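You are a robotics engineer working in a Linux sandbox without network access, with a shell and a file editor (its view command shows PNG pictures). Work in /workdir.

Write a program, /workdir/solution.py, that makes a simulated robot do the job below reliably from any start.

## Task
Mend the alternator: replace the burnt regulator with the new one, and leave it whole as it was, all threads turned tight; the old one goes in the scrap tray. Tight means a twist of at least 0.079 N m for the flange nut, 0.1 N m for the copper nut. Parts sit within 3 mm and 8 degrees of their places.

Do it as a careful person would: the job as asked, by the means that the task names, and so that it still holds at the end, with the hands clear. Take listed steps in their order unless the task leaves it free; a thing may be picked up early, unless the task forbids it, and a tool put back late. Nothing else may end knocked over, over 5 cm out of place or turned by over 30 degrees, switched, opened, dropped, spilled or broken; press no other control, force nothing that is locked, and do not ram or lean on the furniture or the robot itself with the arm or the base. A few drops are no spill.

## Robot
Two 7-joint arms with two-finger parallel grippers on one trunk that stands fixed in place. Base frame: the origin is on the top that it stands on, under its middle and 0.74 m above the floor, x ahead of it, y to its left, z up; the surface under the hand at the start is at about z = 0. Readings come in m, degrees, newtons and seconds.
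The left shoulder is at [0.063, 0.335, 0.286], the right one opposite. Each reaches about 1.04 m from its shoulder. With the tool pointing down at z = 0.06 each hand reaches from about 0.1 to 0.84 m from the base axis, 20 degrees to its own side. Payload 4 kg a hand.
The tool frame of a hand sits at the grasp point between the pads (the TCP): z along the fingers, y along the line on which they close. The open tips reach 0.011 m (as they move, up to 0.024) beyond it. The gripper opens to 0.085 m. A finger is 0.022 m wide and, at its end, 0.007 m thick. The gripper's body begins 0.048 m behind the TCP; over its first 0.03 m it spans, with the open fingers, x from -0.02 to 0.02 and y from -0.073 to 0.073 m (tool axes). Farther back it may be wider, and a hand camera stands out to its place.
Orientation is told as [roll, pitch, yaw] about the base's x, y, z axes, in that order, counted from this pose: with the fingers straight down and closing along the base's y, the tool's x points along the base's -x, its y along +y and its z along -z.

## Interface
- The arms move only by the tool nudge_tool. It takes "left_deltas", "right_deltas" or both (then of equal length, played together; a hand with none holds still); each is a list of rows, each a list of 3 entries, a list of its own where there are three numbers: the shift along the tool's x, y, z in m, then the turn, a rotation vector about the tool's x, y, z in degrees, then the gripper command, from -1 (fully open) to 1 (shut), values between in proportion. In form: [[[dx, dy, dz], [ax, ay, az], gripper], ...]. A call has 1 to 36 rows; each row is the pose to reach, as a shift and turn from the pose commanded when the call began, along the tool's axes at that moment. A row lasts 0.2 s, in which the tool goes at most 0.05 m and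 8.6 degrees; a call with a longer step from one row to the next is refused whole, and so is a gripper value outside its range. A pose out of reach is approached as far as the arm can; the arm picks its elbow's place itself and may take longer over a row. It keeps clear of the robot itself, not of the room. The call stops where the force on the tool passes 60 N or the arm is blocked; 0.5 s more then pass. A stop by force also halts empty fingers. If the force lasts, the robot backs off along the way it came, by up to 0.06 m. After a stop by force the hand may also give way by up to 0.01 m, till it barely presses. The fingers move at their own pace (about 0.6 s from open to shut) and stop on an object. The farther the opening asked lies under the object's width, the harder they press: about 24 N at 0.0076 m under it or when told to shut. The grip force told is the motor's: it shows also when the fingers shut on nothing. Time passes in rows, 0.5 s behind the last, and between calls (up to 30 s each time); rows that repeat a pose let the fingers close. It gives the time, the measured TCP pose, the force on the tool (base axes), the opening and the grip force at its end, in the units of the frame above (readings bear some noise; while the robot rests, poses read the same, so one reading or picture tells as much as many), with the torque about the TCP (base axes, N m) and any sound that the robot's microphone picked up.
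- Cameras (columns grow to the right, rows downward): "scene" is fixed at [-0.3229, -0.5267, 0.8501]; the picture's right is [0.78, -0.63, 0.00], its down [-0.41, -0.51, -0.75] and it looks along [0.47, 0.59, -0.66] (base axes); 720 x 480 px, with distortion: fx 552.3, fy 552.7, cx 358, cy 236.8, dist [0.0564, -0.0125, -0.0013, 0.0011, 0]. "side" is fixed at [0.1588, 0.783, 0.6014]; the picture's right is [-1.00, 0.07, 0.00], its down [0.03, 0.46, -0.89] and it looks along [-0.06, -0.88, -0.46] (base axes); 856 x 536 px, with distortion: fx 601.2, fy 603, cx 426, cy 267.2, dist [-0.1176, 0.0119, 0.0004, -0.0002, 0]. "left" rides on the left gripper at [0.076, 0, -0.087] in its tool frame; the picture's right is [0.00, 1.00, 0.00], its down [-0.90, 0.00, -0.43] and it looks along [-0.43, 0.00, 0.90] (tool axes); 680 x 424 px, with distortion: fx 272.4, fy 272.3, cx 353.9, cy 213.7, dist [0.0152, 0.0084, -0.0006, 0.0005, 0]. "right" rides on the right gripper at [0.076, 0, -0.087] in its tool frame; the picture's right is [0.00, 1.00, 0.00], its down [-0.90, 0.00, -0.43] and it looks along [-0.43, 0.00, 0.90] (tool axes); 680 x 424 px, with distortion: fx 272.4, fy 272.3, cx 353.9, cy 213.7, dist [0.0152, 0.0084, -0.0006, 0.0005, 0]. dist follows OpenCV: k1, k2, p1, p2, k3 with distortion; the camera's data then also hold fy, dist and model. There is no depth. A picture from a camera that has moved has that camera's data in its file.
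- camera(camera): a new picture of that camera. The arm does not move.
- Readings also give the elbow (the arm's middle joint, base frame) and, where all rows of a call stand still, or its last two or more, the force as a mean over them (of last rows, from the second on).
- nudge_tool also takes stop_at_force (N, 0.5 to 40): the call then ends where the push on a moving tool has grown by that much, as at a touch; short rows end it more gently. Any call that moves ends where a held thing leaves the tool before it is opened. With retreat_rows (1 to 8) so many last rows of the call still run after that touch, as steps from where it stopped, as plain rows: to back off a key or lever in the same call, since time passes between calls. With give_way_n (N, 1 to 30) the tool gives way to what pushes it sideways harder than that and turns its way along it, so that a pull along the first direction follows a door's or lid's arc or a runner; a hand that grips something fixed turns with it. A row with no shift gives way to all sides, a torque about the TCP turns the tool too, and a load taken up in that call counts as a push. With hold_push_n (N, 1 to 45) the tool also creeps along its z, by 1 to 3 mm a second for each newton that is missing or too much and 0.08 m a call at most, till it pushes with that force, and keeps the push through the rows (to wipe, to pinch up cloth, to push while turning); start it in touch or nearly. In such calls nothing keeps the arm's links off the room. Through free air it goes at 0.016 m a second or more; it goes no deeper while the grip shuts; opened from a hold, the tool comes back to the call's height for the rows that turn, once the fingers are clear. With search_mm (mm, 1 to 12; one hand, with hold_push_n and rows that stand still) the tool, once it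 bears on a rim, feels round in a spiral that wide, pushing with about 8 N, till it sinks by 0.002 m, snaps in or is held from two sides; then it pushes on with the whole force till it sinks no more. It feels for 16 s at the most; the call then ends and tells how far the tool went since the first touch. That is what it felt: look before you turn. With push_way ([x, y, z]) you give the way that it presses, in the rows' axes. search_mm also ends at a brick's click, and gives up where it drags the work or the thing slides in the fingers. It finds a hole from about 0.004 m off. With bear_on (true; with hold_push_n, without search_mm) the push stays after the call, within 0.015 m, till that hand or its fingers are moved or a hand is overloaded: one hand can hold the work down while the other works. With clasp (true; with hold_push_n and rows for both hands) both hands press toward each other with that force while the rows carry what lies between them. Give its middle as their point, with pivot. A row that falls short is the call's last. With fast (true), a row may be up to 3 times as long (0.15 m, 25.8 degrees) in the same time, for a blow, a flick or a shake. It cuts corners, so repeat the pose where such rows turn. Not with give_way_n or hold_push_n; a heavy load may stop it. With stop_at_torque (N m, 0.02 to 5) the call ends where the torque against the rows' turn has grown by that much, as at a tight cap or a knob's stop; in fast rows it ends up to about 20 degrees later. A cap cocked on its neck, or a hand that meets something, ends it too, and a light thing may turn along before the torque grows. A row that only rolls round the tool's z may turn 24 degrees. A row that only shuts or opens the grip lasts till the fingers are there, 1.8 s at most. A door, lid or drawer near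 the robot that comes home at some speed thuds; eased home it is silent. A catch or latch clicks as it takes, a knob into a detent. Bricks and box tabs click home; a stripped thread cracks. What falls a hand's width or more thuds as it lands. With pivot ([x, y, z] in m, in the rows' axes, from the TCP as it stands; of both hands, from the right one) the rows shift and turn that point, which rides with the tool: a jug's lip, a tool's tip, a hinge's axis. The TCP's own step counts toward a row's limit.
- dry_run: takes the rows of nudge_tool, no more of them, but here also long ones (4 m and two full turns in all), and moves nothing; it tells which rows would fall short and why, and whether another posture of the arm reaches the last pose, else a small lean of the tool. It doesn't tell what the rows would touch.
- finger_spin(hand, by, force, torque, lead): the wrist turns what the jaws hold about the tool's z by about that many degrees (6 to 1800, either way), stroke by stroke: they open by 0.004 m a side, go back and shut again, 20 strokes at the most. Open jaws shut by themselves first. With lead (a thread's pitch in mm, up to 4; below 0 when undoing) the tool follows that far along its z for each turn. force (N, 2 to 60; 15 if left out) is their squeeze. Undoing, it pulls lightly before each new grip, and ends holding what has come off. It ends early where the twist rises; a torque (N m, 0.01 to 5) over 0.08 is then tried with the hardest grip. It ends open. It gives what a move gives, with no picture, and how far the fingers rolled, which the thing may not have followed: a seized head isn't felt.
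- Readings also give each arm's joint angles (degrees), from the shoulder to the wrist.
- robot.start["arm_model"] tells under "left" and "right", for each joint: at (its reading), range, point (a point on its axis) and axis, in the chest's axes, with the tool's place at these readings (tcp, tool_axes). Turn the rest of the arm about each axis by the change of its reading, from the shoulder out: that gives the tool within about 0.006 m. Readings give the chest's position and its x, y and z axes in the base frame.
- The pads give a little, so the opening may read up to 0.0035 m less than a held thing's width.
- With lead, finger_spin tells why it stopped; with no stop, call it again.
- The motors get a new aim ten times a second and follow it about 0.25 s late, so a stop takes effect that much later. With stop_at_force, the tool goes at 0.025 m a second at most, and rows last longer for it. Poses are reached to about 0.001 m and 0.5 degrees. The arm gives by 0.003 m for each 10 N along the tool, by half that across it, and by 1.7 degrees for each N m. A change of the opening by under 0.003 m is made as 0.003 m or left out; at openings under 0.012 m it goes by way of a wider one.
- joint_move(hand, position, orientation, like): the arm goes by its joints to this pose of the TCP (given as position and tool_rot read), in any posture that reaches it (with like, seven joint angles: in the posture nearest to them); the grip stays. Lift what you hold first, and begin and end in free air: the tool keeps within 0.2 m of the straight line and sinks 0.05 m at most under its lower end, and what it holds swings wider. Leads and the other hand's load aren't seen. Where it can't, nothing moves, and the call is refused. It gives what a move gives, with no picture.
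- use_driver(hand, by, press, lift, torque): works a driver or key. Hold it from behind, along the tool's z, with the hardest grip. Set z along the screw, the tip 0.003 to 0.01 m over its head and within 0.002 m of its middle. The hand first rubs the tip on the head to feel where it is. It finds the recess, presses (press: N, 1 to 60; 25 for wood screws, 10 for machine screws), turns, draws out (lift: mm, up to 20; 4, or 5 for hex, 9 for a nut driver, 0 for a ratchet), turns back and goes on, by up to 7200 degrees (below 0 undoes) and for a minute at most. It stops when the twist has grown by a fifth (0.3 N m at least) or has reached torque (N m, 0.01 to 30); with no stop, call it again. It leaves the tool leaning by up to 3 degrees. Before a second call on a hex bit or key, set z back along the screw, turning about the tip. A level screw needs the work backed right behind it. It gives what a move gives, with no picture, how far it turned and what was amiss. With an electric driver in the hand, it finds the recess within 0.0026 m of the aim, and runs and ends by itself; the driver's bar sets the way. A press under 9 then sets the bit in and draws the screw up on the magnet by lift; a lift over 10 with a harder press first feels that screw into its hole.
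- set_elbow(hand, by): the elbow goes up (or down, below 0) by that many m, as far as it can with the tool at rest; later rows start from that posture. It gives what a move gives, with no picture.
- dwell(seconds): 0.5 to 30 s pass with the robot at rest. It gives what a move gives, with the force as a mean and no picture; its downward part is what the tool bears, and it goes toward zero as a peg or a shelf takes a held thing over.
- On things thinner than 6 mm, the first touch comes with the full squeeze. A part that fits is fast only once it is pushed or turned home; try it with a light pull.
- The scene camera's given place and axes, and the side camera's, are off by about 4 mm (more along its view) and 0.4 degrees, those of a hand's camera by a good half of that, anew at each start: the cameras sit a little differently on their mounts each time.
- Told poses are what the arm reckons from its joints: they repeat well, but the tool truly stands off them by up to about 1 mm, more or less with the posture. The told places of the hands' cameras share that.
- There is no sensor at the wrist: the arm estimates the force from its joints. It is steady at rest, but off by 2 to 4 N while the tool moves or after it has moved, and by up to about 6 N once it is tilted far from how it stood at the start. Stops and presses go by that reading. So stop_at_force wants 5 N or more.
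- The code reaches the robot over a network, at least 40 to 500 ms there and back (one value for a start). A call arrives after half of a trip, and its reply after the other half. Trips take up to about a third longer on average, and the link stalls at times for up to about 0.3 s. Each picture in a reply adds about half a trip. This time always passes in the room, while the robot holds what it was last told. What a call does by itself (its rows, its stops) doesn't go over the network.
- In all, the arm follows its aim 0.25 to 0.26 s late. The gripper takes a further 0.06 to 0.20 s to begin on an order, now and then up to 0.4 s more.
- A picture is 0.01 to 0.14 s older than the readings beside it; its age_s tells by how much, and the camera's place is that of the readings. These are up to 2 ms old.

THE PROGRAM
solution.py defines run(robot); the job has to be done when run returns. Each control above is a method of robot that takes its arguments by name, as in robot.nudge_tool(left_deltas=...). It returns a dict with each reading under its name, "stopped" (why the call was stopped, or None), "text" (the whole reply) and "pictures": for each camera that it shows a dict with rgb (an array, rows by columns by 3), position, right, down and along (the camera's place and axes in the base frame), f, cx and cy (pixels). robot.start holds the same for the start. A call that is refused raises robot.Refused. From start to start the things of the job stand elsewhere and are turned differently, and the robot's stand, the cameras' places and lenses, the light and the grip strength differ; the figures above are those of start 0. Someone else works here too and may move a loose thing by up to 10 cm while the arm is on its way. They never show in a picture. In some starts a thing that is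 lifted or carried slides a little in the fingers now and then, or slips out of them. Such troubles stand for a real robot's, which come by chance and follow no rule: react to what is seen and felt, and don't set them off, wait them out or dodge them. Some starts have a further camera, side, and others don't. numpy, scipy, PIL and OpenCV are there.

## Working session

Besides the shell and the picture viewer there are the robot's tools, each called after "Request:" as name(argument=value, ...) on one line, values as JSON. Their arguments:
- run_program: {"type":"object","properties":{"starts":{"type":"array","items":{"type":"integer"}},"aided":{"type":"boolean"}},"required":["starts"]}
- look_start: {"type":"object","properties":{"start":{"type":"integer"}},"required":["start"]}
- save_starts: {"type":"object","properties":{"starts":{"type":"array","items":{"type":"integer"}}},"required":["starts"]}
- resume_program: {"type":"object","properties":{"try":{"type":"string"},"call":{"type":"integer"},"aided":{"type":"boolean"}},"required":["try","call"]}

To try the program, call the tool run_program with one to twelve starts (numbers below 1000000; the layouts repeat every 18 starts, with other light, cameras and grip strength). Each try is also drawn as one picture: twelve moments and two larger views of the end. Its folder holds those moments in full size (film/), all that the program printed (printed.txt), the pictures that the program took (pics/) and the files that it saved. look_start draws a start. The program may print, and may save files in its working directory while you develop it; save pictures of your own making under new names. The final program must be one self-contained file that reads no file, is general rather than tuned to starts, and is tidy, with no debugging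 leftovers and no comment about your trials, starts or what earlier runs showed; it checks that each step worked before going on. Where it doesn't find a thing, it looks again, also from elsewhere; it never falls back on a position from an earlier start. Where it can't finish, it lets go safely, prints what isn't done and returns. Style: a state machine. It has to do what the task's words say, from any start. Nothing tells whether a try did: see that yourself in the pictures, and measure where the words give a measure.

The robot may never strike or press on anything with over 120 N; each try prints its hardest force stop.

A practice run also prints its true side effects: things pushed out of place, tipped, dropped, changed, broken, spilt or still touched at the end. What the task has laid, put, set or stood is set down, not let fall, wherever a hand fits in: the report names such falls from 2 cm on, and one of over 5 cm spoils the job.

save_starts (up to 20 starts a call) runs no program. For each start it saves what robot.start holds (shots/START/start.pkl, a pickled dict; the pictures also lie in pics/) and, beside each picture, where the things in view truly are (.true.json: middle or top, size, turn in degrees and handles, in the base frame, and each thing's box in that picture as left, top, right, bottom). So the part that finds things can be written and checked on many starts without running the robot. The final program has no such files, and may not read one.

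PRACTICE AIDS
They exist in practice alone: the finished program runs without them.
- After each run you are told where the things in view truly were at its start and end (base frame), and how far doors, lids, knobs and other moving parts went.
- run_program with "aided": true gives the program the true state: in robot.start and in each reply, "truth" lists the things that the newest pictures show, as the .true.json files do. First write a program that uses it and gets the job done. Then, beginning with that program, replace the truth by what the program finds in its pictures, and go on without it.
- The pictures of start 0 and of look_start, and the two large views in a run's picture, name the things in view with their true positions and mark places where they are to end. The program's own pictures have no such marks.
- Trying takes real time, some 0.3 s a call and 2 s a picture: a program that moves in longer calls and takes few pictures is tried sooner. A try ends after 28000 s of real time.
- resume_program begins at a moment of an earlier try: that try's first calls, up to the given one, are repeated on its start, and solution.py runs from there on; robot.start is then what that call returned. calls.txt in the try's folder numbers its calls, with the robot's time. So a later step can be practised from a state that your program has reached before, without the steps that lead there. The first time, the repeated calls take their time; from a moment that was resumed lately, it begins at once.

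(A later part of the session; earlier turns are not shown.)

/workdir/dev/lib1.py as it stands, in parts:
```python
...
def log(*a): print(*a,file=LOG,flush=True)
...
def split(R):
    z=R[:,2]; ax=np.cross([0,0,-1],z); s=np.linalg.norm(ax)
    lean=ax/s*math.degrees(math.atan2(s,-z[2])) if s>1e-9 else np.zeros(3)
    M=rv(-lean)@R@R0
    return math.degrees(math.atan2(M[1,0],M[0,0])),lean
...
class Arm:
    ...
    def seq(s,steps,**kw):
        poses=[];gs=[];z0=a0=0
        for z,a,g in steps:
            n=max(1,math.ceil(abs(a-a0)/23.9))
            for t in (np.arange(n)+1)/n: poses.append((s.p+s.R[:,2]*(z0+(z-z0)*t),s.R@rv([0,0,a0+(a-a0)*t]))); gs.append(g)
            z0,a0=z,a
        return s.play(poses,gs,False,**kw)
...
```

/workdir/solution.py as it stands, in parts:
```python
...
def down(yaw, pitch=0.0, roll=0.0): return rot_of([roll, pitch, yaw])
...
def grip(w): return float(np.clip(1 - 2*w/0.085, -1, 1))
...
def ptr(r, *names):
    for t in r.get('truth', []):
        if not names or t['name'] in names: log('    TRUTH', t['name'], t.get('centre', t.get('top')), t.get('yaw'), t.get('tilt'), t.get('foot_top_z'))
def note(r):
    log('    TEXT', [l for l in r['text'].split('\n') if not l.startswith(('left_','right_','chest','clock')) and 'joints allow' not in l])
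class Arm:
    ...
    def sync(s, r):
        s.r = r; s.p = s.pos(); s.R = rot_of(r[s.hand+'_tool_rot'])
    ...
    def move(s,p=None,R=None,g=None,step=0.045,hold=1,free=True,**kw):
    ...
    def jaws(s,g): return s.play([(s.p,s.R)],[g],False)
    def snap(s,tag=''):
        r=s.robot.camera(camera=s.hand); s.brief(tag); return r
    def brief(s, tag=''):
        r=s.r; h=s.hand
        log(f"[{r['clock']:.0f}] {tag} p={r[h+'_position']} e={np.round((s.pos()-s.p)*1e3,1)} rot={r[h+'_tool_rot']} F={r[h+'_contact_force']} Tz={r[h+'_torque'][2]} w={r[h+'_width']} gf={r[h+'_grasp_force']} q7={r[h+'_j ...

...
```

View /workdir/tmp/a.png

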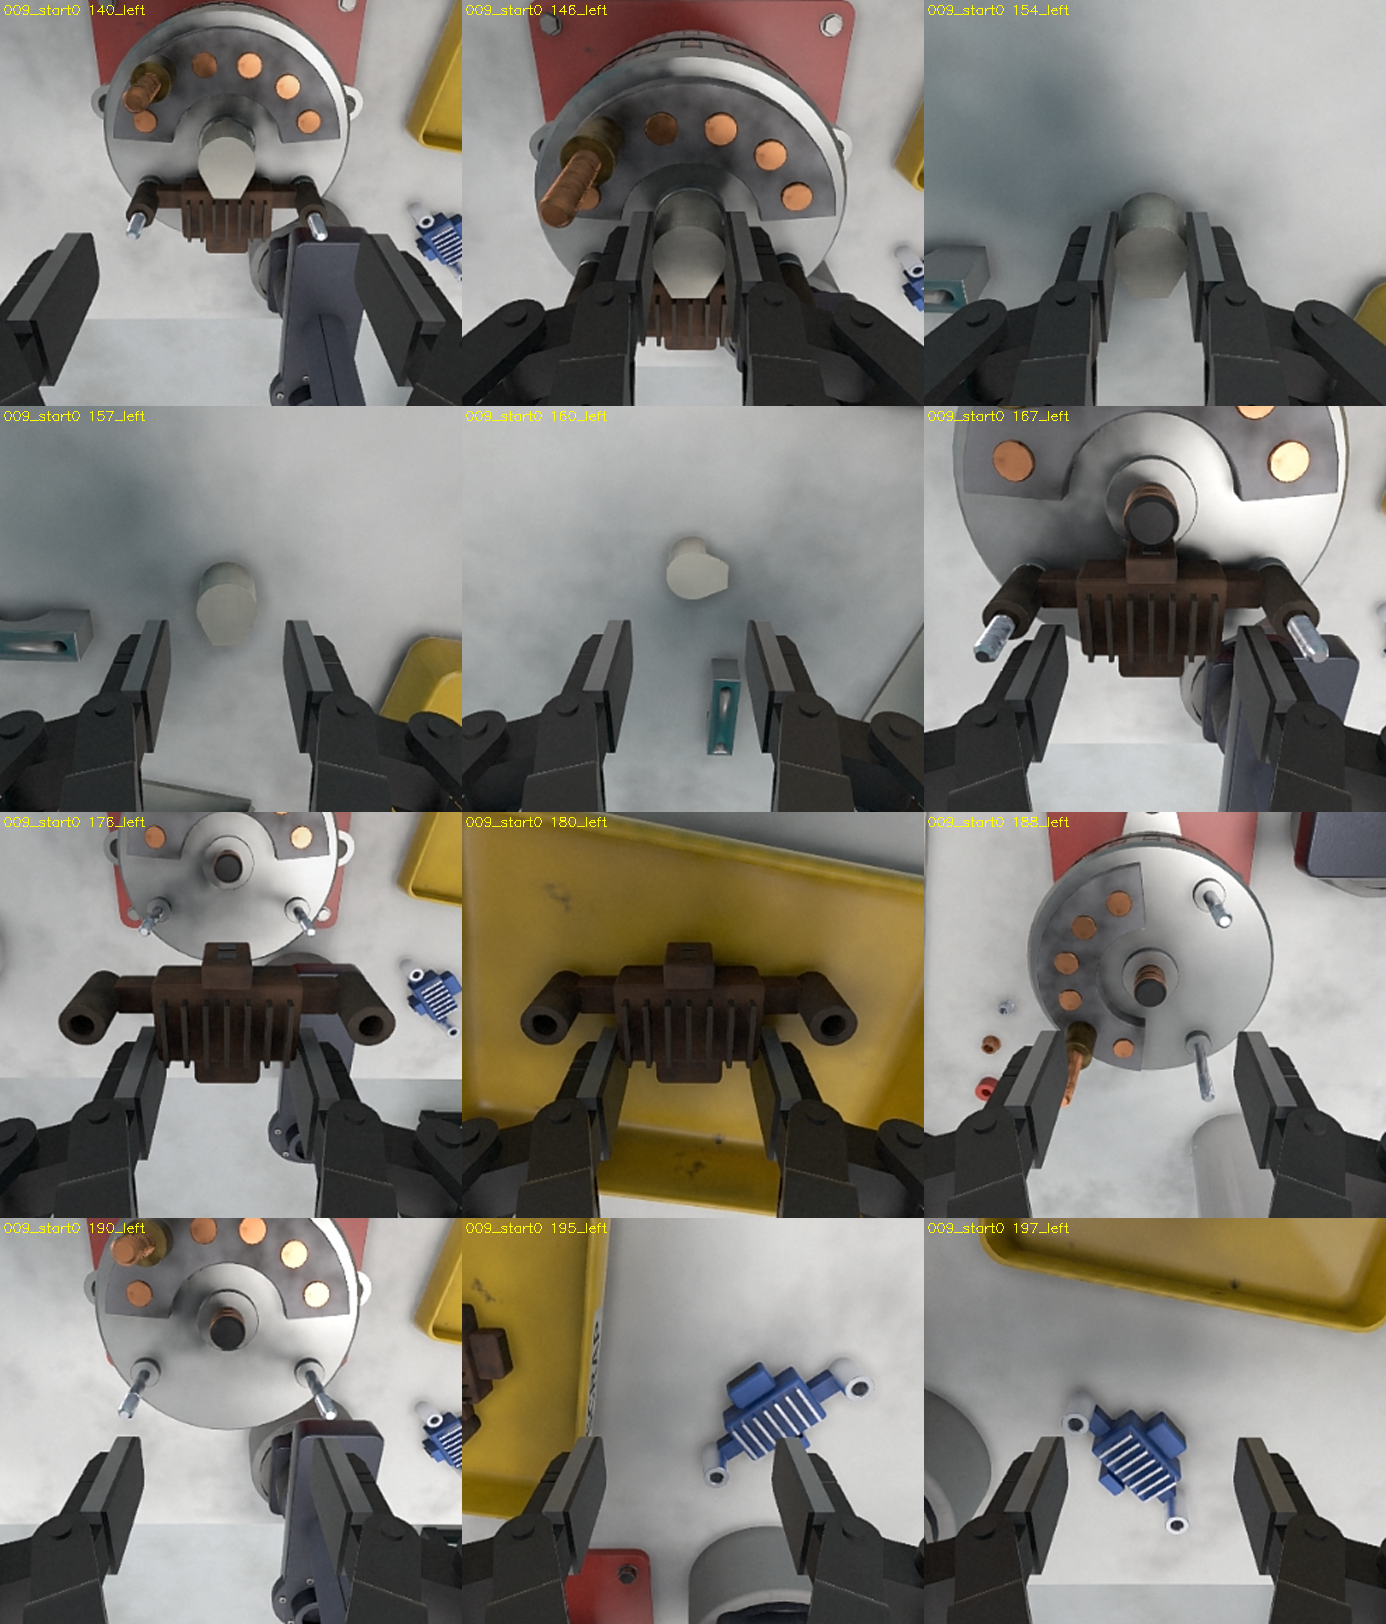

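View /workdir/tmp/b.png

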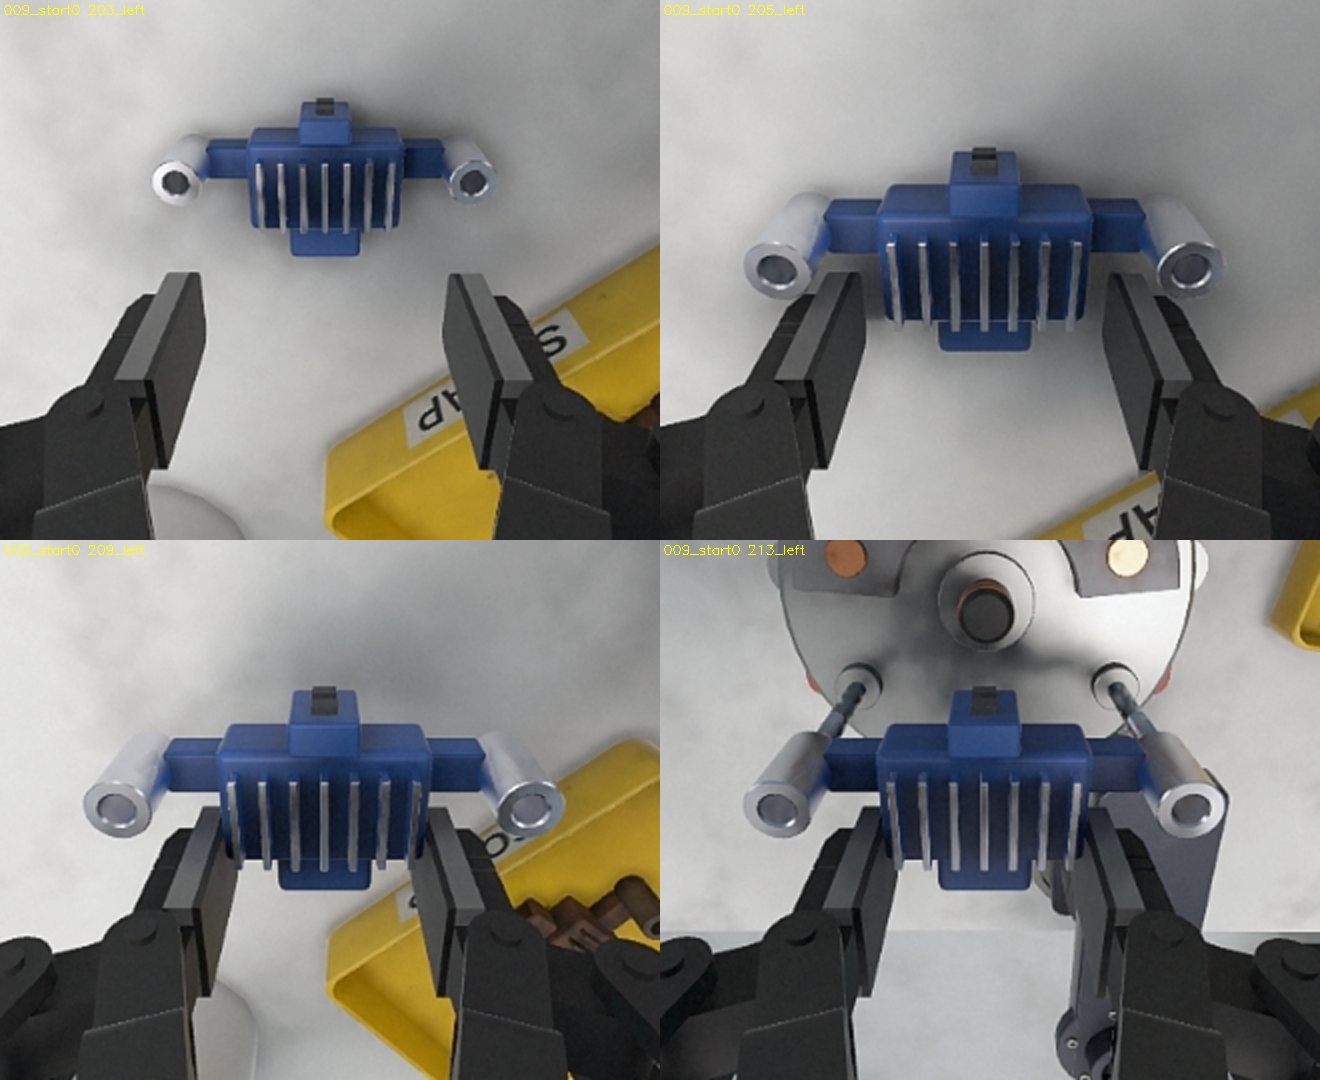

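```bash
cd /workdir && cat dev/e4.py | head -70; grep -h -A3 "finger_spin\|TEXT" runs/003_start0/printed.txt | cut -c1-400 | head -40
```

```text
def run(robot):
    s = robot.start
    L = Arm(robot,'left',s); Rr = Arm(robot,'right',s)
    r = Rr.move([0.35,-0.3,0.45])
    L.move([0.185,0.1,0.28])
    unscrew(L,[0.185,0.1,0.199],0.013,0.00125,'copper nut')
    put(L,[0.30,0.20],0.026,0,0.03); ptr(L.r,'copper nut')
    L.move([0.185,0.1,0.25],down(0),g=grip(0.035)); L.move([0.185,0.1,0.187],step=0.02); L.move(g=1,hold=0); brief(L,'bush')
    put(L,[0.31,0.25],0.026,0,0.035); ptr(L.r,'insulating bush')
    L.move([0.124,0.11,0.25])
    unscrew(L,[0.124,0.11,0.187],0.010,0.001,'flange nut',0)
    put(L,[0.32,0.29],0.026,0,0.03); ptr(L.r,'flange nut')
    L.move([0.124,0.03,0.25])
    unscrew(L,[0.124,0.03,0.187],0.010,0.001,'flange nut',1)
    put(L,[0.28,0.16],0.026,0,0.03); ptr(L.r,'flange nut')
    L.move([0.15,0.07,0.25],down(0),g=grip(0.045)); robot.camera(camera='left')
    L.move([0.15,0.07,0.187],step=0.02); L.move(g=1,hold=0); brief(L,'cover')
    L.move([0.15,0.07,0.22],step=0.004,stop_at_force=15); brief(L,'lift'); ptr(L.r,'alternator cover','slip ring guard')
    L.move([0.15,0.07,0.27],step=0.02)
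    robot.camera(camera='left'); robot.camera(camera='side')
    L.move([0.42,0.37,0.27]); L.move([0.42,0.37,0.07]); L.move([0.42,0.37,0.056],step=0.003,stop_at_force=6); brief(L,'cover down'); ptr(L.r,'alternator cover')
    L.move(g=grip(0.045),hold=0); L.move([0.42,0.37,0.3]); robot.camera(camera='left')
    L.move([0.2,0.07,0.3],g=-1)
    for p,R in [([0.19,0.07,0.22],down(0)),([0.15,0.07,0.22],down(0)),([0.15,0.07,0.22],down(90)),([0.14,0.07,0.22],down(180))]:
        L.move(p,R); brief(L,'look'); robot.camera(camera='left')
    ptr(L.r)
    TEXT ["left joints allow a turn about the tool's z of: [200.0, -240.0]"]
[10.6] shut pos=[0.185, 0.1001, 0.199] rot=[0.0, 0.2, 44.8] F=[-0.1, -0.6, -0.2] T=[-0.02, 0.13, -0.21] w=0.0144 gf=23.9 q=[27.2, 3.9, -35.3, 125.8, 2.7, 51.0, 71.0] stopped=None pics=[]
    TEXT ["left joints allow a turn about the tool's z of: [200.0, -240.0]"]
    TRUTH copper nut [0.185, 0.1, 0.177] -90.0 0 [0.173, 0.182]
[39.2] spin pos=[0.1851, 0.1001, 0.2002] rot=[0.0, -0.1, -134.9] F=[0.0, -1.8, -0.3] T=[0.42, 0.1, 0.04] w=0.0223 gf=0.1 q=[37.7, 3.2, -24.3, 125.8, 1.6, 51.3, -108.1] stopped=None pics=[]
    TEXT ['fingers rolled: -360.0', 'strokes: 3']
    TRUTH copper nut [0.185, 0.1, 0.179] -74.0 0 [0.174, 0.183]
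[77.0] spin pos=[0.1851, 0.1004, 0.201] rot=[0.2, 0.1, -134.6] F=[0.4, 0.4, -1.0] T=[0.0, 0.11, -0.03] w=0.0211 gf=0.1 q=[37.1, 3.0, -25.0, 125.8, 1.7, 51.4, -108.6] stopped=None pics=[]
    TEXT ['fingers rolled: -360.0', 'strokes: 3']
    TRUTH copper nut [0.185, 0.1, 0.18] -74.0 0 [0.175, 0.184]
[114.1] spin pos=[0.1853, 0.1003, 0.2024] rot=[0.1, 0.6, -134.6] F=[-0.8, -0.7, -0.8] T=[0.18, -0.13, -0.1] w=0.0211 gf=0.0 q=[37.0, 3.1, -25.7, 125.5, 2.4, 51.9, -109.6] stopped=None pics=[]
    TEXT ['fingers rolled: -360.0', 'strokes: 3']
    TRUTH copper nut [0.185, 0.1, 0.181] -75.0 0 [0.177, 0.186]
[151.4] spin pos=[0.1851, 0.1, 0.2037] rot=[-0.1, 0.8, -134.4] F=[0.8, -2.7, -1.5] T=[0.6, 0.18, 0.0] w=0.0211 gf=0.1 q=[37.4, 3.1, -25.7, 125.1, 2.7, 52.5, -110.3] stopped=None pics=[]
    TEXT ['fingers rolled: -360.0', 'strokes: 3']
    TRUTH copper nut [0.185, 0.1, 0.182] -74.0 0 [0.178, 0.187]
```

```bash
cd /workdir && cat dev/e3.py | head -40; cat > dev/e8.py <<'EOF'

def look(L,*names):
    r=L.robot.dwell(seconds=0.5); L.r=r; ptr(r,*names)
def run(robot):
    L = Arm(robot,'left')
    C=np.array([0.1497,0.0702,0]); G=C+[-0.047,0,0]
    S1=C+[-0.0264,0.040,0]; S2=C+[-0.0264,-0.040,0]; B=C+[0.0347,0.030,0]
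    L.move(G+[0,0,0.202],down(180),hold=2); L.move(G+[0,0,0.201],hold=2); L.brief('aligned')
    for z in (0.195,0.185,0.17,0.158):
        L.move(G+[0,0,z],step=0.003,hold=1,free=False,stop_at_force=8); L.brief('down'); ptr(L.r,'new regulator')
    L.snap('seated'); L.jaws(grip(0.056)); L.move(G+[0,0,0.215],step=0.02); L.snap('left'); ptr(L.r,'new regulator')
    # guard
    L.move(G+[0,0,0.3],g=grip(0.04)); L.move([0.29,-0.28,0.3],down(90)); L.move([0.29,-0.28,0.07]); L.move([0.29,-0.28,0.035],step=0.01); L.jaws(1); L.brief('guard shut')
    L.move([0.29,-0.28,0.3]); L.move(C+[0.002,0,0.3],down(180)); L.move(C+[0.002,0,0.195]); L.snap('guard over')
    for z in (0.185,0.177,0.168):
        L.move(C+[0.002,0,z],step=0.003,hold=1,free=False,stop_at_force=8); L.brief('down'); ptr(L.r,'slip ring guard')
    L.jaws(grip(0.04)); L.move(C+[0.002,0,0.215],step=0.02); L.snap('guard left'); ptr(L.r,'slip ring guard')
    # cover
    L.move(C+[0,0,0.3],g=grip(0.045)); L.move([0.42,0.37,0.3],down(0)); L.move([0.42,0.37,0.12]); L.snap('cover'); L.move([0.42,0.37,0.055],step=0.02); L.jaws(1); L.snap('cover shut')
    L.move([0.42,0.37,0.3]); L.move(C+[0,0,0.3]); L.move(C+[0,0,0.25]); L.snap('cover over'); ptr(L.r,'alternator cover')
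    for z in (0.235,0.215,0.205,0.195,0.186):
        L.move(C+[0,0,z],step=0.003,hold=1,free=False,stop_at_force=8); L.brief('down'); ptr(L.r,'alternator cover')
    L.jaws(grip(0.045)); L.move(C+[0,0,0.215],step=0.02); L.snap('cover left'); ptr(L.r,'alternator cover')
    # nut 1
    L.move(C+[0,0,0.3],g=grip(0.03)); L.move([0.32,0.29,0.3]); L.move([0.32,0.29,0.07],down(1)); L.snap('nut'); L.move([0.32,0.29,0.026],step=0.02); L.snap('at nut'); L.jaws(1); L.snap('nut shut')
    L.move([0.32,0.29,0.3]); L.move(S1+[0,0,0.3],down(120)); L.move(S1+[0,0,0.205]); L.snap('nut over'); ptr(L.r,'flange nut')
    for z in (0.198,0.195,0.193):
        L.move(S1+[0,0,z],step=0.002,hold=2,free=False,stop_at_force=8); L.snap('down'); ptr(L.r,'flange nut')
    for k in range(9):
        r=robot.finger_spin(hand='left',by=360,lead=1.0,torque=0.12); L.sync(r); L.brief('spin'); note(r); ptr(r,'flange nut')
        if 'fingers rolled: 360' not in r['text']: break
    L.g=grip(r['left_width']); L.snap('spun'); L.move(S1+[0,0,0.215],step=0.01); L.snap('left'); ptr(L.r,'flange nut')
EOF
cat dev/mk.sh; sh dev/mk.sh dev/e8.py; tail -3 solution.py
```

```text
def run(robot):
    s = robot.start
    L = Arm(robot,'left',s); L.g = grip(0.022)
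    t0=time.time()
    r = L.move([0.185,0.1,0.2037], down(-135)); L.show('centre'); note(r)
    r = roll(L, 240, 0, grip(0.022)); L.show('back'); note(r)
    for k in range(8):
        kw = dict(fast=True) if k>=3 else {}
        r = L.move(g=1, hold=0); L.show('shut')
        r = roll(L, -300, -0.00104, 1); L.show('turn'); note(r)
        r = L.move(L.p+[0,0,0.002], hold=2); L.show('pull'); ptr(r,'copper nut')
        r = robot.camera(camera='left'); ptr(r,'copper nut')
        r = L.move(L.p-[0,0,0.002], hold=0)
        r = L.move(g=grip(0.022), hold=0); L.show('open')
        try:
            r = roll(L, 300, 0, grip(0.022), step=(60 if k>=4 else 24), **kw); L.show('back')
        except robot.Refused as e:
            print('refused', e)
            r = roll(L, 300, 0, grip(0.022), step=24, **kw); L.show('back')
        print('real', time.time()-t0)
#!/bin/bash
cat /workdir/dev/lib1.py "$1" > /workdir/solution.py
        r=robot.finger_spin(hand='left',by=360,lead=1.0,torque=0.12); L.sync(r); L.brief('spin'); note(r); ptr(r,'flange nut')
        if 'fingers rolled: 360' not in r['text']: break
    L.g=grip(r['left_width']); L.snap('spun'); L.move(S1+[0,0,0.215],step=0.01); L.snap('left'); ptr(L.r,'flange nut')
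```

Request:
resume_program(try="009_start0", call=174, aided=true)

```text
start 0: the program ran to its end; ended at 869 s after 72 calls; force stops 0; side effects: none; picture: runs/010_start0/film.png
truly, at the start (base frame, m): new regulator middle [0.009, -0.135, 0.012], turned 38.0 degrees; slip ring guard middle [0.148, 0.07, 0.146], turned -90.0 degrees; alternator cover middle [0.15, 0.07, 0.153], turned -90.0 degrees; insulating bush middle [0.185, 0.1, 0.167], turned -90.0 degrees; flange nut middle [0.124, 0.11, 0.165], turned -90.0 degrees; flange nut middle [0.124, 0.03, 0.165], turned -90.0 degrees; copper nut middle [0.185, 0.1, 0.177], turned -90.0 degrees; burnt regulator middle [0.117, 0.07, 0.146], turned -90.0 degrees; scrap top [0.154, -0.165, 0.004], turned -100.0 degrees; alternator leaflet middle [0.423, 0.047, 0.133], turned -106.0 degrees; bearing cap middle [0.385, -0.26, 0.01], turned -92.0 degrees
truly, at the end (base frame, m): new regulator middle [0.117, 0.07, 0.146], turned -90.0 degrees; slip ring guard middle [0.148, 0.069, 0.146], turned -90.0 degrees; alternator cover middle [0.151, 0.07, 0.153], turned -90.0 degrees; insulating bush middle [0.31, 0.25, 0.006], turned -90.0 degrees; flange nut middle [0.124, 0.11, 0.165], turned 0.0 degrees; flange nut middle [0.28, 0.16, 0.004], turned 60.0 degrees; copper nut middle [0.3, 0.2, 0.005], turned -120.0 degrees; burnt regulator middle [0.159, -0.166, 0.016], turned -90.0 degrees; scrap top [0.154, -0.165, 0.004], turned -100.0 degrees; alternator leaflet middle [0.423, 0.047, 0.133], turned -106.0 degrees; scrap tray middle [0.154, -0.165, 0.015], turned -100.0 degrees; clear lid middle [0.19, -0.495, 0.032], turned -90.0 degrees; fuse board leaflet middle [0.424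, -0.75, 0.133], turned -90.0 degrees
```

```bash
cd /workdir && cut -c1-260 runs/010_start0/log.txt; ls runs/010_start0/pics | grep png | tail -n +23 | tr '\n' ' '; grep -n "finger_spin" runs/010_start0/calls.txt
```

```text
[571] aligned p=[0.1026, 0.0698, 0.2009] e=[-0.1 -0.2 -0.1] rot=[0.1, 0.3, -179.8] F=[-0.2, -1.4, -2.0] Tz=0.04 w=0.0439 gf=23.8 q7=-81.0 
[573] down p=[0.1027, 0.07, 0.1947] e=[ 0.  -0.2 -0.3] rot=[0.0, 0.3, -179.8] F=[1.3, -1.1, -0.7] Tz=-0.07 w=0.0439 gf=23.6 q7=-81.0 
    TRUTH new regulator [0.117, 0.07, 0.182] -90.0 0 [0.17, 0.194]
[574] down p=[0.1028, 0.0697, 0.1851] e=[ 0.1 -0.5  0.1] rot=[0.1, 0.3, -179.8] F=[1.3, -1.7, 0.2] Tz=-0.08 w=0.0439 gf=23.8 q7=-80.9 
    TRUTH new regulator [0.117, 0.07, 0.172] -90.0 0 [0.16, 0.184]
[576] down p=[0.103, 0.0702, 0.1698] e=[ 0.3  0.  -0.2] rot=[0.0, 0.3, -179.8] F=[0.2, -2.4, -0.7] Tz=0.08 w=0.0439 gf=24.3 q7=-79.8 
    TRUTH new regulator [0.117, 0.07, 0.157] -90.0 0 [0.145, 0.169]
[578] down p=[0.1029, 0.0698, 0.1588] e=[ 0.2 -0.4  0.8] rot=[0.0, 0.4, -179.8] F=[-1.1, -0.2, 5.5] Tz=0.05 w=0.0439 gf=23.8 q7=-79.8 
    TRUTH new regulator [0.117, 0.07, 0.146] -90.0 0 [0.134, 0.158]
[578] seated p=[0.1029, 0.0698, 0.1588] e=[ 0.2 -0.4  0.8] rot=[0.0, 0.4, -179.8] F=[-1.1, -0.2, 5.5] Tz=0.05 w=0.0439 gf=23.8 q7=-79.8 
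[582] left p=[0.1027, 0.0705, 0.2149] e=[ 0.   0.2 -0.1] rot=[0.0, 0.3, -179.8] F=[0.5, -0.9, -0.5] Tz=-0.09 w=0.0559 gf=0.1 q7=-80.9 
    TRUTH new regulator [0.117, 0.07, 0.146] -90.0 0 [0.134, 0.158]
[593] guard shut p=[0.2897, -0.2799, 0.0357] e=[-0.2  0.   0.5] rot=[0.3, -0.1, 90.1] F=[-0.2, -1.0, -1.0] Tz=0.05 w=0.0247 gf=23.3 q7=20.9 
[601] guard over p=[0.1518, 0.0705, 0.1943] e=[ 0.1  0.2 -0.4] rot=[0.0, 0.3, 179.8] F=[0.6, -0.4, -0.6] Tz=0.12 w=0.0247 gf=23.9 q7=-69.5 
[603] down p=[0.1521, 0.0697, 0.1849] e=[ 0.4 -0.5 -0.1] rot=[-0.1, 0.3, 179.8] F=[-0.3, -0.8, -0.1] Tz=0.07 w=0.0247 gf=24.1 q7=-69.3 
    TRUTH slip ring guard [0.148, 0.07, 0.161] -90.0 1 [0.149, 0.173]
[604] down p=[0.1522, 0.0699, 0.1769] e=[ 0.5 -0.3 -0.1] rot=[-0.1, 0.3, 179.8] F=[0.2, -1.5, -0.8] Tz=0.09 w=0.0247 gf=24.0 q7=-69.1 
    TRUTH slip ring guard [0.148, 0.07, 0.153] -90.0 1 [0.141, 0.165]
[606] down p=[0.1519, 0.0695, 0.1694] e=[ 0.2 -0.7  1.4] rot=[0.1, 0.3, 179.9] F=[1.7, -0.2, 3.3] Tz=0.02 w=0.0247 gf=23.8 q7=-69.0 
    TRUTH slip ring guard [0.148, 0.069, 0.146] -90.0 0 [0.134, 0.157]
[609] guard left p=[0.152, 0.0697, 0.2149] e=[ 0.2 -0.3 -0.1] rot=[0.2, 0.3, 179.9] F=[-0.3, 1.2, -1.6] Tz=-0.05 w=0.0401 gf=0.1 q7=-70.2 
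    TRUTH slip ring guard [0.148, 0.069, 0.146] -90.0 0 [0.134, 0.157]
[618] cover p=[0.4197, 0.3705, 0.1199] e=[-0.2  0.3 -0.1] rot=[0.0, 0.2, 0.0] F=[-0.5, -1.5, -2.0] Tz=-0.03 w=0.0451 gf=0.0 q7=-146.5 
[622] cover shut p=[0.4198, 0.3694, 0.0557] e=[-0.1 -0.6  0.9] rot=[0.0, 0.0, 0.0] F=[0.3, -0.4, 5.5] Tz=-0.06 w=0.0271 gf=23.9 q7=-138.1 
[637] cover over p=[0.1495, 0.0701, 0.2496] e=[-0.1 -0.1 -0.2] rot=[-0.1, -0.1, 0.2] F=[-0.7, -1.2, 0.9] Tz=-0.09 w=0.0271 gf=23.5 q7=108.6 
    TRUTH alternator cover [0.151, 0.07, 0.218] -90.0 0 [0.194, 0.242]
[640] down p=[0.1496, 0.0699, 0.2348] e=[-0.1 -0.3 -0.2] rot=[-0.1, -0.1, 0.2] F=[0.2, -1.1, -1.8] Tz=-0.02 w=0.0271 gf=23.9 q7=109.2 
    TRUTH alternator cover [0.151, 0.07, 0.203] -90.0 0 [0.179, 0.227]
[642] down p=[0.1496, 0.0695, 0.2152] e=[-0.1 -0.7  0.2] rot=[0.0, -0.1, 0.2] F=[-1.0, 0.5, -1.3] Tz=0.06 w=0.0271 gf=24.1 q7=110.1 
    TRUTH alternator cover [0.151, 0.069, 0.184] -90.0 0 [0.16, 0.208]
[644] down p=[0.1497, 0.0703, 0.2053] e=[0.  0.1 0.3] rot=[-0.1, -0.1, 0.2] F=[-0.5, -1.0, -2.2] Tz=0.02 w=0.0271 gf=23.6 q7=110.6 
    TRUTH alternator cover [0.151, 0.07, 0.174] -90.0 0 [0.149, 0.198]
[646] down p=[0.1497, 0.07, 0.1953] e=[ 0.  -0.2  0.3] rot=[-0.1, -0.1, 0.2] F=[1.0, -0.3, -0.5] Tz=0.1 w=0.0271 gf=23.7 q7=111.2 
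    TRUTH alternator cover [0.151, 0.07, 0.163] -90.0 0 [0.139, 0.188]
[647] down p=[0.1496, 0.0697, 0.1862] e=[-0.1 -0.5  0.2] rot=[-0.1, -0.1, 0.2] F=[1.3, 0.9, -1.1] Tz=-0.01 w=0.0271 gf=23.7 q7=111.7 
    TRUTH alternator cover [0.151, 0.07, 0.155] -90.0 0 [0.13, 0.179]
[650] cover left p=[0.1496, 0.07, 0.215] e=[-0.1 -0.1  0. ] rot=[-0.1, -0.1, 0.2] F=[0.1, -0.4, -1.2] Tz=0.02 w=0.0449 gf=0.1 q7=110.1 
    TRUTH alternator cover [0.151, 0.07, 0.153] -90.0 0 [0.129, 0.177]
[658] nut p=[0.3198, 0.2893, 0.0702] e=[-0.1 -0.4  0.1] rot=[0.1, 0.3, 0.6] F=[-0.5, -1.3, -1.1] Tz=0.03 w=0.0295 gf=0.1 q7=171.7 
[660] at nut p=[0.3199, 0.2901, 0.0254] e=[-0.1  0.1 -0.4] rot=[0.1, 0.2, 0.7] F=[-0.8, -0.5, -0.9] Tz=-0.03 w=0.0295 gf=0.1 q7=161.0 
[662] nut shut p=[0.32, 0.2901, 0.0256] e=[ 0.   0.1 -0.2] rot=[0.1, 0.2, 0.7] F=[-0.7, -0.5, -0.9] Tz=-0.04 w=0.0101 gf=24.4 q7=161.1 
[671] nut over p=[0.1237, 0.1099, 0.2053] e=[ 0.2 -0.2  0.2] rot=[0.2, -0.1, 120.2] F=[0.8, -1.4, -0.4] Tz=-0.05 w=0.0101 gf=23.6 q7=47.6 
    TRUTH flange nut [0.123, 0.111, 0.184] 0.0 0 [0.18, 0.188]
    TRUTH flange nut [0.28, 0.16, 0.004] 60.0 0 [0.0, 0.009]
[673] down p=[0.1238, 0.11, 0.1979] e=[ 0.5 -0.2 -0.1] rot=[0.1, -0.1, 120.2] F=[-1.0, -1.4, 0.9] Tz=-0.04 w=0.0101 gf=23.4 q7=48.1 
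    TRUTH flange nut [0.123, 0.11, 0.177] 0.0 0 [0.172, 0.181]
    TRUTH flange nut [0.28, 0.16, 0.004] 60.0 0 [0.0, 0.009]
[675] down p=[0.1242, 0.1099, 0.195] e=[ 0.9 -0.3  0. ] rot=[0.1, 0.1, 120.2] F=[2.5, -4.2, 1.2] Tz=-0.02 w=0.0101 gf=23.5 q7=48.4 
    TRUTH flange nut [0.124, 0.11, 0.174] 0.0 0 [0.169, 0.178]
    TRUTH flange nut [0.28, 0.16, 0.004] 60.0 0 [0.0, 0.009]
[677] down p=[0.1243, 0.1095, 0.1928] e=[ 1.  -0.7 -0.2] rot=[0.1, 0.1, 120.2] F=[2.9, -4.0, 0.2] Tz=0.01 w=0.0101 gf=23.4 q7=48.5 
    TRUTH flange nut [0.124, 0.11, 0.171] 0.0 0 [0.167, 0.176]
    TRUTH flange nut [0.28, 0.16, 0.004] 60.0 0 [0.0, 0.009]
[700] spin p=[0.1243, 0.1097, 0.1916] e=[0. 0. 0.] rot=[0.2, -0.1, -60.4] F=[-0.3, -1.3, -1.1] Tz=-0.01 w=0.0173 gf=0.0 q7=108.6 
    TEXT ['fingers rolled: 360.0', 'strokes: 3']
    TRUTH flange nut [0.124, 0.11, 0.17] 0.0 0 [0.166, 0.175]
    TRUTH flange nut [0.28, 0.16, 0.004] 60.0 0 [0.0, 0.009]
[732] spin p=[0.1243, 0.1101, 0.1905] e=[0. 0. 0.] rot=[0.5, -0.3, -60.3] F=[0.6, -1.2, -0.4] Tz=0.01 w=0.0173 gf=0.1 q7=104.1 
    TEXT ['fingers rolled: 360.0', 'strokes: 4']
    TRUTH flange nut [0.124, 0.11, 0.169] 0.0 0 [0.165, 0.174]
    TRUTH flange nut [0.28, 0.16, 0.004] 60.0 0 [0.0, 0.009]
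[764] spin p=[0.1235, 0.111, 0.1897] e=[0. 0. 0.] rot=[0.5, -0.6, -60.2] F=[1.9, -1.1, -1.4] Tz=-0.01 w=0.0173 gf=0.0 q7=102.7 
    TEXT ['fingers rolled: 360.0', 'strokes: 4']
    TRUTH flange nut [0.124, 0.11, 0.168] 0.0 0 [0.164, 0.173]
    TRUTH flange nut [0.28, 0.16, 0.004] 60.0 0 [0.0, 0.009]
[796] spin p=[0.1242, 0.1098, 0.1889] e=[0. 0. 0.] rot=[0.7, -0.8, -60.5] F=[0.9, -1.3, -1.0] Tz=-0.06 w=0.0173 gf=0.0 q7=102.3 
    TEXT ['fingers rolled: 360.0', 'strokes: 4']
    TRUTH flange nut [0.124, 0.11, 0.167] 0.0 0 [0.163, 0.172]
    TRUTH flange nut [0.28, 0.16, 0.004] 60.0 0 [0.0, 0.009]
[827] spin p=[0.1239, 0.1099, 0.1878] e=[0. 0. 0.] rot=[1.1, -0.7, -60.5] F=[-0.5, 0.3, -0.4] Tz=0.02 w=0.0173 gf=0.1 q7=101.9 
    TEXT ['fingers rolled: 360.0', 'strokes: 4']
    TRUTH flange nut [0.124, 0.11, 0.166] 0.0 0 [0.162, 0.171]
    TRUTH flange nut [0.28, 0.16, 0.004] 60.0 0 [0.0, 0.009]
[866] spin p=[0.1235, 0.1105, 0.1869] e=[0. 0. 0.] rot=[-0.5, -1.6, -2.0] F=[0.5, 0.5, -0.7] Tz=0.04 w=0.0163 gf=0.1 q7=63.9 the twist at the wrist rose to the torque asked for
    TEXT ['fingers rolled: 325.0', 'strokes: 5', 'stopped: the twist at the wrist rose to the torque asked for']
    TRUTH flange nut [0.124, 0.11, 0.165] 0.0 0 [0.161, 0.17]
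    TRUTH flange nut [0.28, 0.16, 0.004] 60.0 0 [0.0, 0.009]
[866] spun p=[0.1235, 0.1105, 0.1869] e=[0. 0. 0.] rot=[-0.5, -1.6, -2.0] F=[0.5, 0.5, -0.7] Tz=0.04 w=0.0163 gf=0.1 q7=63.9 the twist at the wrist rose to the torque asked for
[868] left p=[0.1231, 0.11, 0.2147] e=[-0.1 -0.1 -0.2] rot=[-0.5, -1.5, -1.9] F=[1.4, -0.4, -1.8] Tz=0.07 w=0.0163 gf=0.0 q7=65.5 
    TRUTH flange nut [0.124, 0.11, 0.165] 0.0 0 [0.161, 0.17]
    TRUTH flange nut [0.28, 0.16, 0.004] 60.0 0 [0.0, 0.009]
238:238 700.5 s finger_spin
239:239 731.7 s finger_spin
240:240 763.6 s finger_spin
241:241 795.5 s finger_spin
242:242 827.0 s finger_spin
243:243 866.1 s finger_spin
```

```bash
cd /workdir && tail -2 runs/010_start0/calls.txt; cat > dev/e9.py <<'EOF'

def nuty(r,name,P):
    ts=[t for t in r.get('truth',[]) if t['name']==name]
    if not ts: return None
    t=min(ts,key=lambda t:np.hypot(t['centre'][0]-P[0],t['centre'][1]-P[1])); return t['centre'],t['yaw'],t['tilt']
def probe(L,P,name,yaw,af,n=14,d=3):
    L.move(P+[0,0,0.012],down(yaw),g=grip(af+0.01)); L.move(P,step=0.005,hold=2); L.jaws(1)
    for k in range(n):
        r=L.seq([(0,d if k else 0,1)]+[(0,d if k else 0,1)]*4)
        log('probe',k*d,'rot',r['left_tool_rot'][2],'Tz',r['left_torque'][2],'w',r['left_width'],nuty(r,name,P),r['stopped'],[l for l in r['text'].split('\n') if 'sound' in l or 'heard' in l])
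    L.jaws(grip(af+0.01)); r=L.seq([(0,0,L.g)]*5); log('open Tz',r['left_torque'][2],nuty(r,name,P))
def rundown(L,P,name,af,lead,z0,tq):
    # P: seat TCP, z0 start z
    for k in range(10):
        r=L.seq([(lead*300/360,300,1)],stop_at_torque=tq,**({}))
        L.brief('turn'); log('   ',nuty(r,name,P))
        if r['stopped']: note(r); break
        r=L.seq([(0,0,grip(af+0.009)),(0,-300,grip(af+0.009)),(0,-300,1)]); L.brief('regrip')
    L.jaws(grip(af+0.009))
def run(robot):
    L = Arm(robot,'left')
    C=np.array([0.1497,0.0702,0])
    S1=C+[-0.0264,0.040,0]; S2=C+[-0.0264,-0.040,0]; B=C+[0.0347,0.030,0]
    L.move(S1+[0,0,0.215],down(0))
    probe(L,S1+[0,0,0.187],'flange nut',0,0.010)
    L.move(S1+[0,0,0.3]);
    L.move([0.28,0.16,0.3],down(120),g=grip(0.03)); L.move([0.28,0.16,0.3],down(-120)); L.brief('x'); L.move([0.28,0.16,0.3],down(120)); L.move([0.28,0.16,0.07]); L.move([0.28,0.16,0.026],step=0.02); L.jaws(1); L.snap('nut shut')
    L.move([0.28,0.16,0.3]); L.move(S2+[0,0,0.3],down(-105)); L.move(S2+[0,0,0.205]); L.snap('nut over'); ptr(L.r,'flange nut')
    L.move(S2+[0,0,0.1925],step=0.002,hold=2,free=False,stop_at_force=8); L.snap('down'); ptr(L.r,'flange nut')
    rundown(L,S2,'flange nut',0.010,0.001,0.1925,0.1)
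    y=nuty(L.r,'flange nut',S2)[1]
    probe(L,S2+[0,0,0.187],'flange nut',(y%60)+60,0.010)
    for tq in (0.2,0.4,1.0):
        r=robot.finger_spin(hand='left',by=120,lead=1.0,torque=tq); L.sync(r); L.brief('spin %s'%tq); note(r); log(nuty(r,'flange nut',S2))
    L.g=grip(r['left_width']); L.move(S2+[0,0,0.3],down(90),step=0.02)
    L.move([0.31,0.25,0.3],g=grip(0.035)); L.move([0.31,0.25,0.07]); L.snap('bush'); L.move([0.31,0.25,0.026],step=0.02); L.jaws(1); L.snap('bush shut')
    L.move([0.31,0.25,0.3]); L.move(B+[0,0,0.3]); L.move(B+[0,0,0.22]); L.snap('bush over')
    L.move(B+[0,0,0.186],step=0.003,hold=2,free=False,stop_at_force=8); L.snap('down'); ptr(L.r,'insulating bush'); L.jaws(grip(0.035)); L.move(B+[0,0,0.3],step=0.03)
    L.move([0.30,0.20,0.3],down(120),g=grip(0.03)); L.move([0.30,0.20,0.07]); L.snap('copper'); L.move([0.30,0.20,0.026],step=0.02); L.jaws(1); L.snap('copper shut')
    L.move([0.3,0.2,0.3]); L.move(B+[0,0,0.3],down(-90)); L.move(B+[0,0,0.22]); L.snap('nut over'); ptr(L.r,'copper nut')
    L.move(B+[0,0,0.206],step=0.002,hold=2,free=False,stop_at_force=8); L.snap('down'); ptr(L.r,'copper nut')
    rundown(L,B,'copper nut',0.013,0.00125,0.206,0.13)
    y=nuty(L.r,'copper nut',B)[1]
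    probe(L,B+[0,0,0.199],'copper nut',(y%60)+60,0.013)
    for tq in (0.2,0.4,1.0):
        r=robot.finger_spin(hand='left',by=120,lead=1.25,torque=tq); L.sync(r); L.brief('spin %s'%tq); note(r); log(nuty(r,'copper nut',B))
    L.g=grip(r['left_width']); L.move(B+[0,0,0.23],step=0.02); L.snap('end')
EOF
sh dev/mk.sh dev/e9.py
```

```text
245 868.2 s nudge_tool
246 868.5 s camera
```

Request:
resume_program(try="010_start0", call=246, aided=true)

```text
start 0: the program ran to its end; ended at 1196 s after 117 calls; force stops 0; side effects: none; picture: runs/011_start0/film.png
truly, at the start (base frame, m): new regulator middle [0.009, -0.135, 0.012], turned 38.0 degrees; slip ring guard middle [0.148, 0.07, 0.146], turned -90.0 degrees; alternator cover middle [0.15, 0.07, 0.153], turned -90.0 degrees; insulating bush middle [0.185, 0.1, 0.167], turned -90.0 degrees; flange nut middle [0.124, 0.11, 0.165], turned -90.0 degrees; flange nut middle [0.124, 0.03, 0.165], turned -90.0 degrees; copper nut middle [0.185, 0.1, 0.177], turned -90.0 degrees; burnt regulator middle [0.117, 0.07, 0.146], turned -90.0 degrees; scrap top [0.154, -0.165, 0.004], turned -100.0 degrees; alternator leaflet middle [0.423, 0.047, 0.133], turned -106.0 degrees; bearing cap middle [0.385, -0.26, 0.01], turned -92.0 degrees
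truly, at the end (base frame, m): new regulator middle [0.117, 0.07, 0.146], turned -90.0 degrees; slip ring guard middle [0.148, 0.069, 0.146], turned -90.0 degrees; alternator cover middle [0.15, 0.069, 0.153], turned -90.0 degrees; insulating bush middle [0.185, 0.101, 0.167], turned -97.0 degrees; flange nut middle [0.124, 0.11, 0.165], turned -2.0 degrees; flange nut middle [0.124, 0.03, 0.17], turned 117.0 degrees; copper nut middle [0.185, 0.1, 0.18], turned 99.0 degrees; burnt regulator middle [0.159, -0.166, 0.016], turned -90.0 degrees; scrap top [0.154, -0.165, 0.004], turned -100.0 degrees; alternator leaflet middle [0.423, 0.047, 0.133], turned -106.0 degrees; scrap tray middle [0.154, -0.165, 0.015], turned -100.0 degrees; clear lid middle [0.19, -0.495, 0.032], turned -90.0 degrees; fuse board leaflet middle [0.424, -0.75, 0.133], turned -90.0 degrees
```

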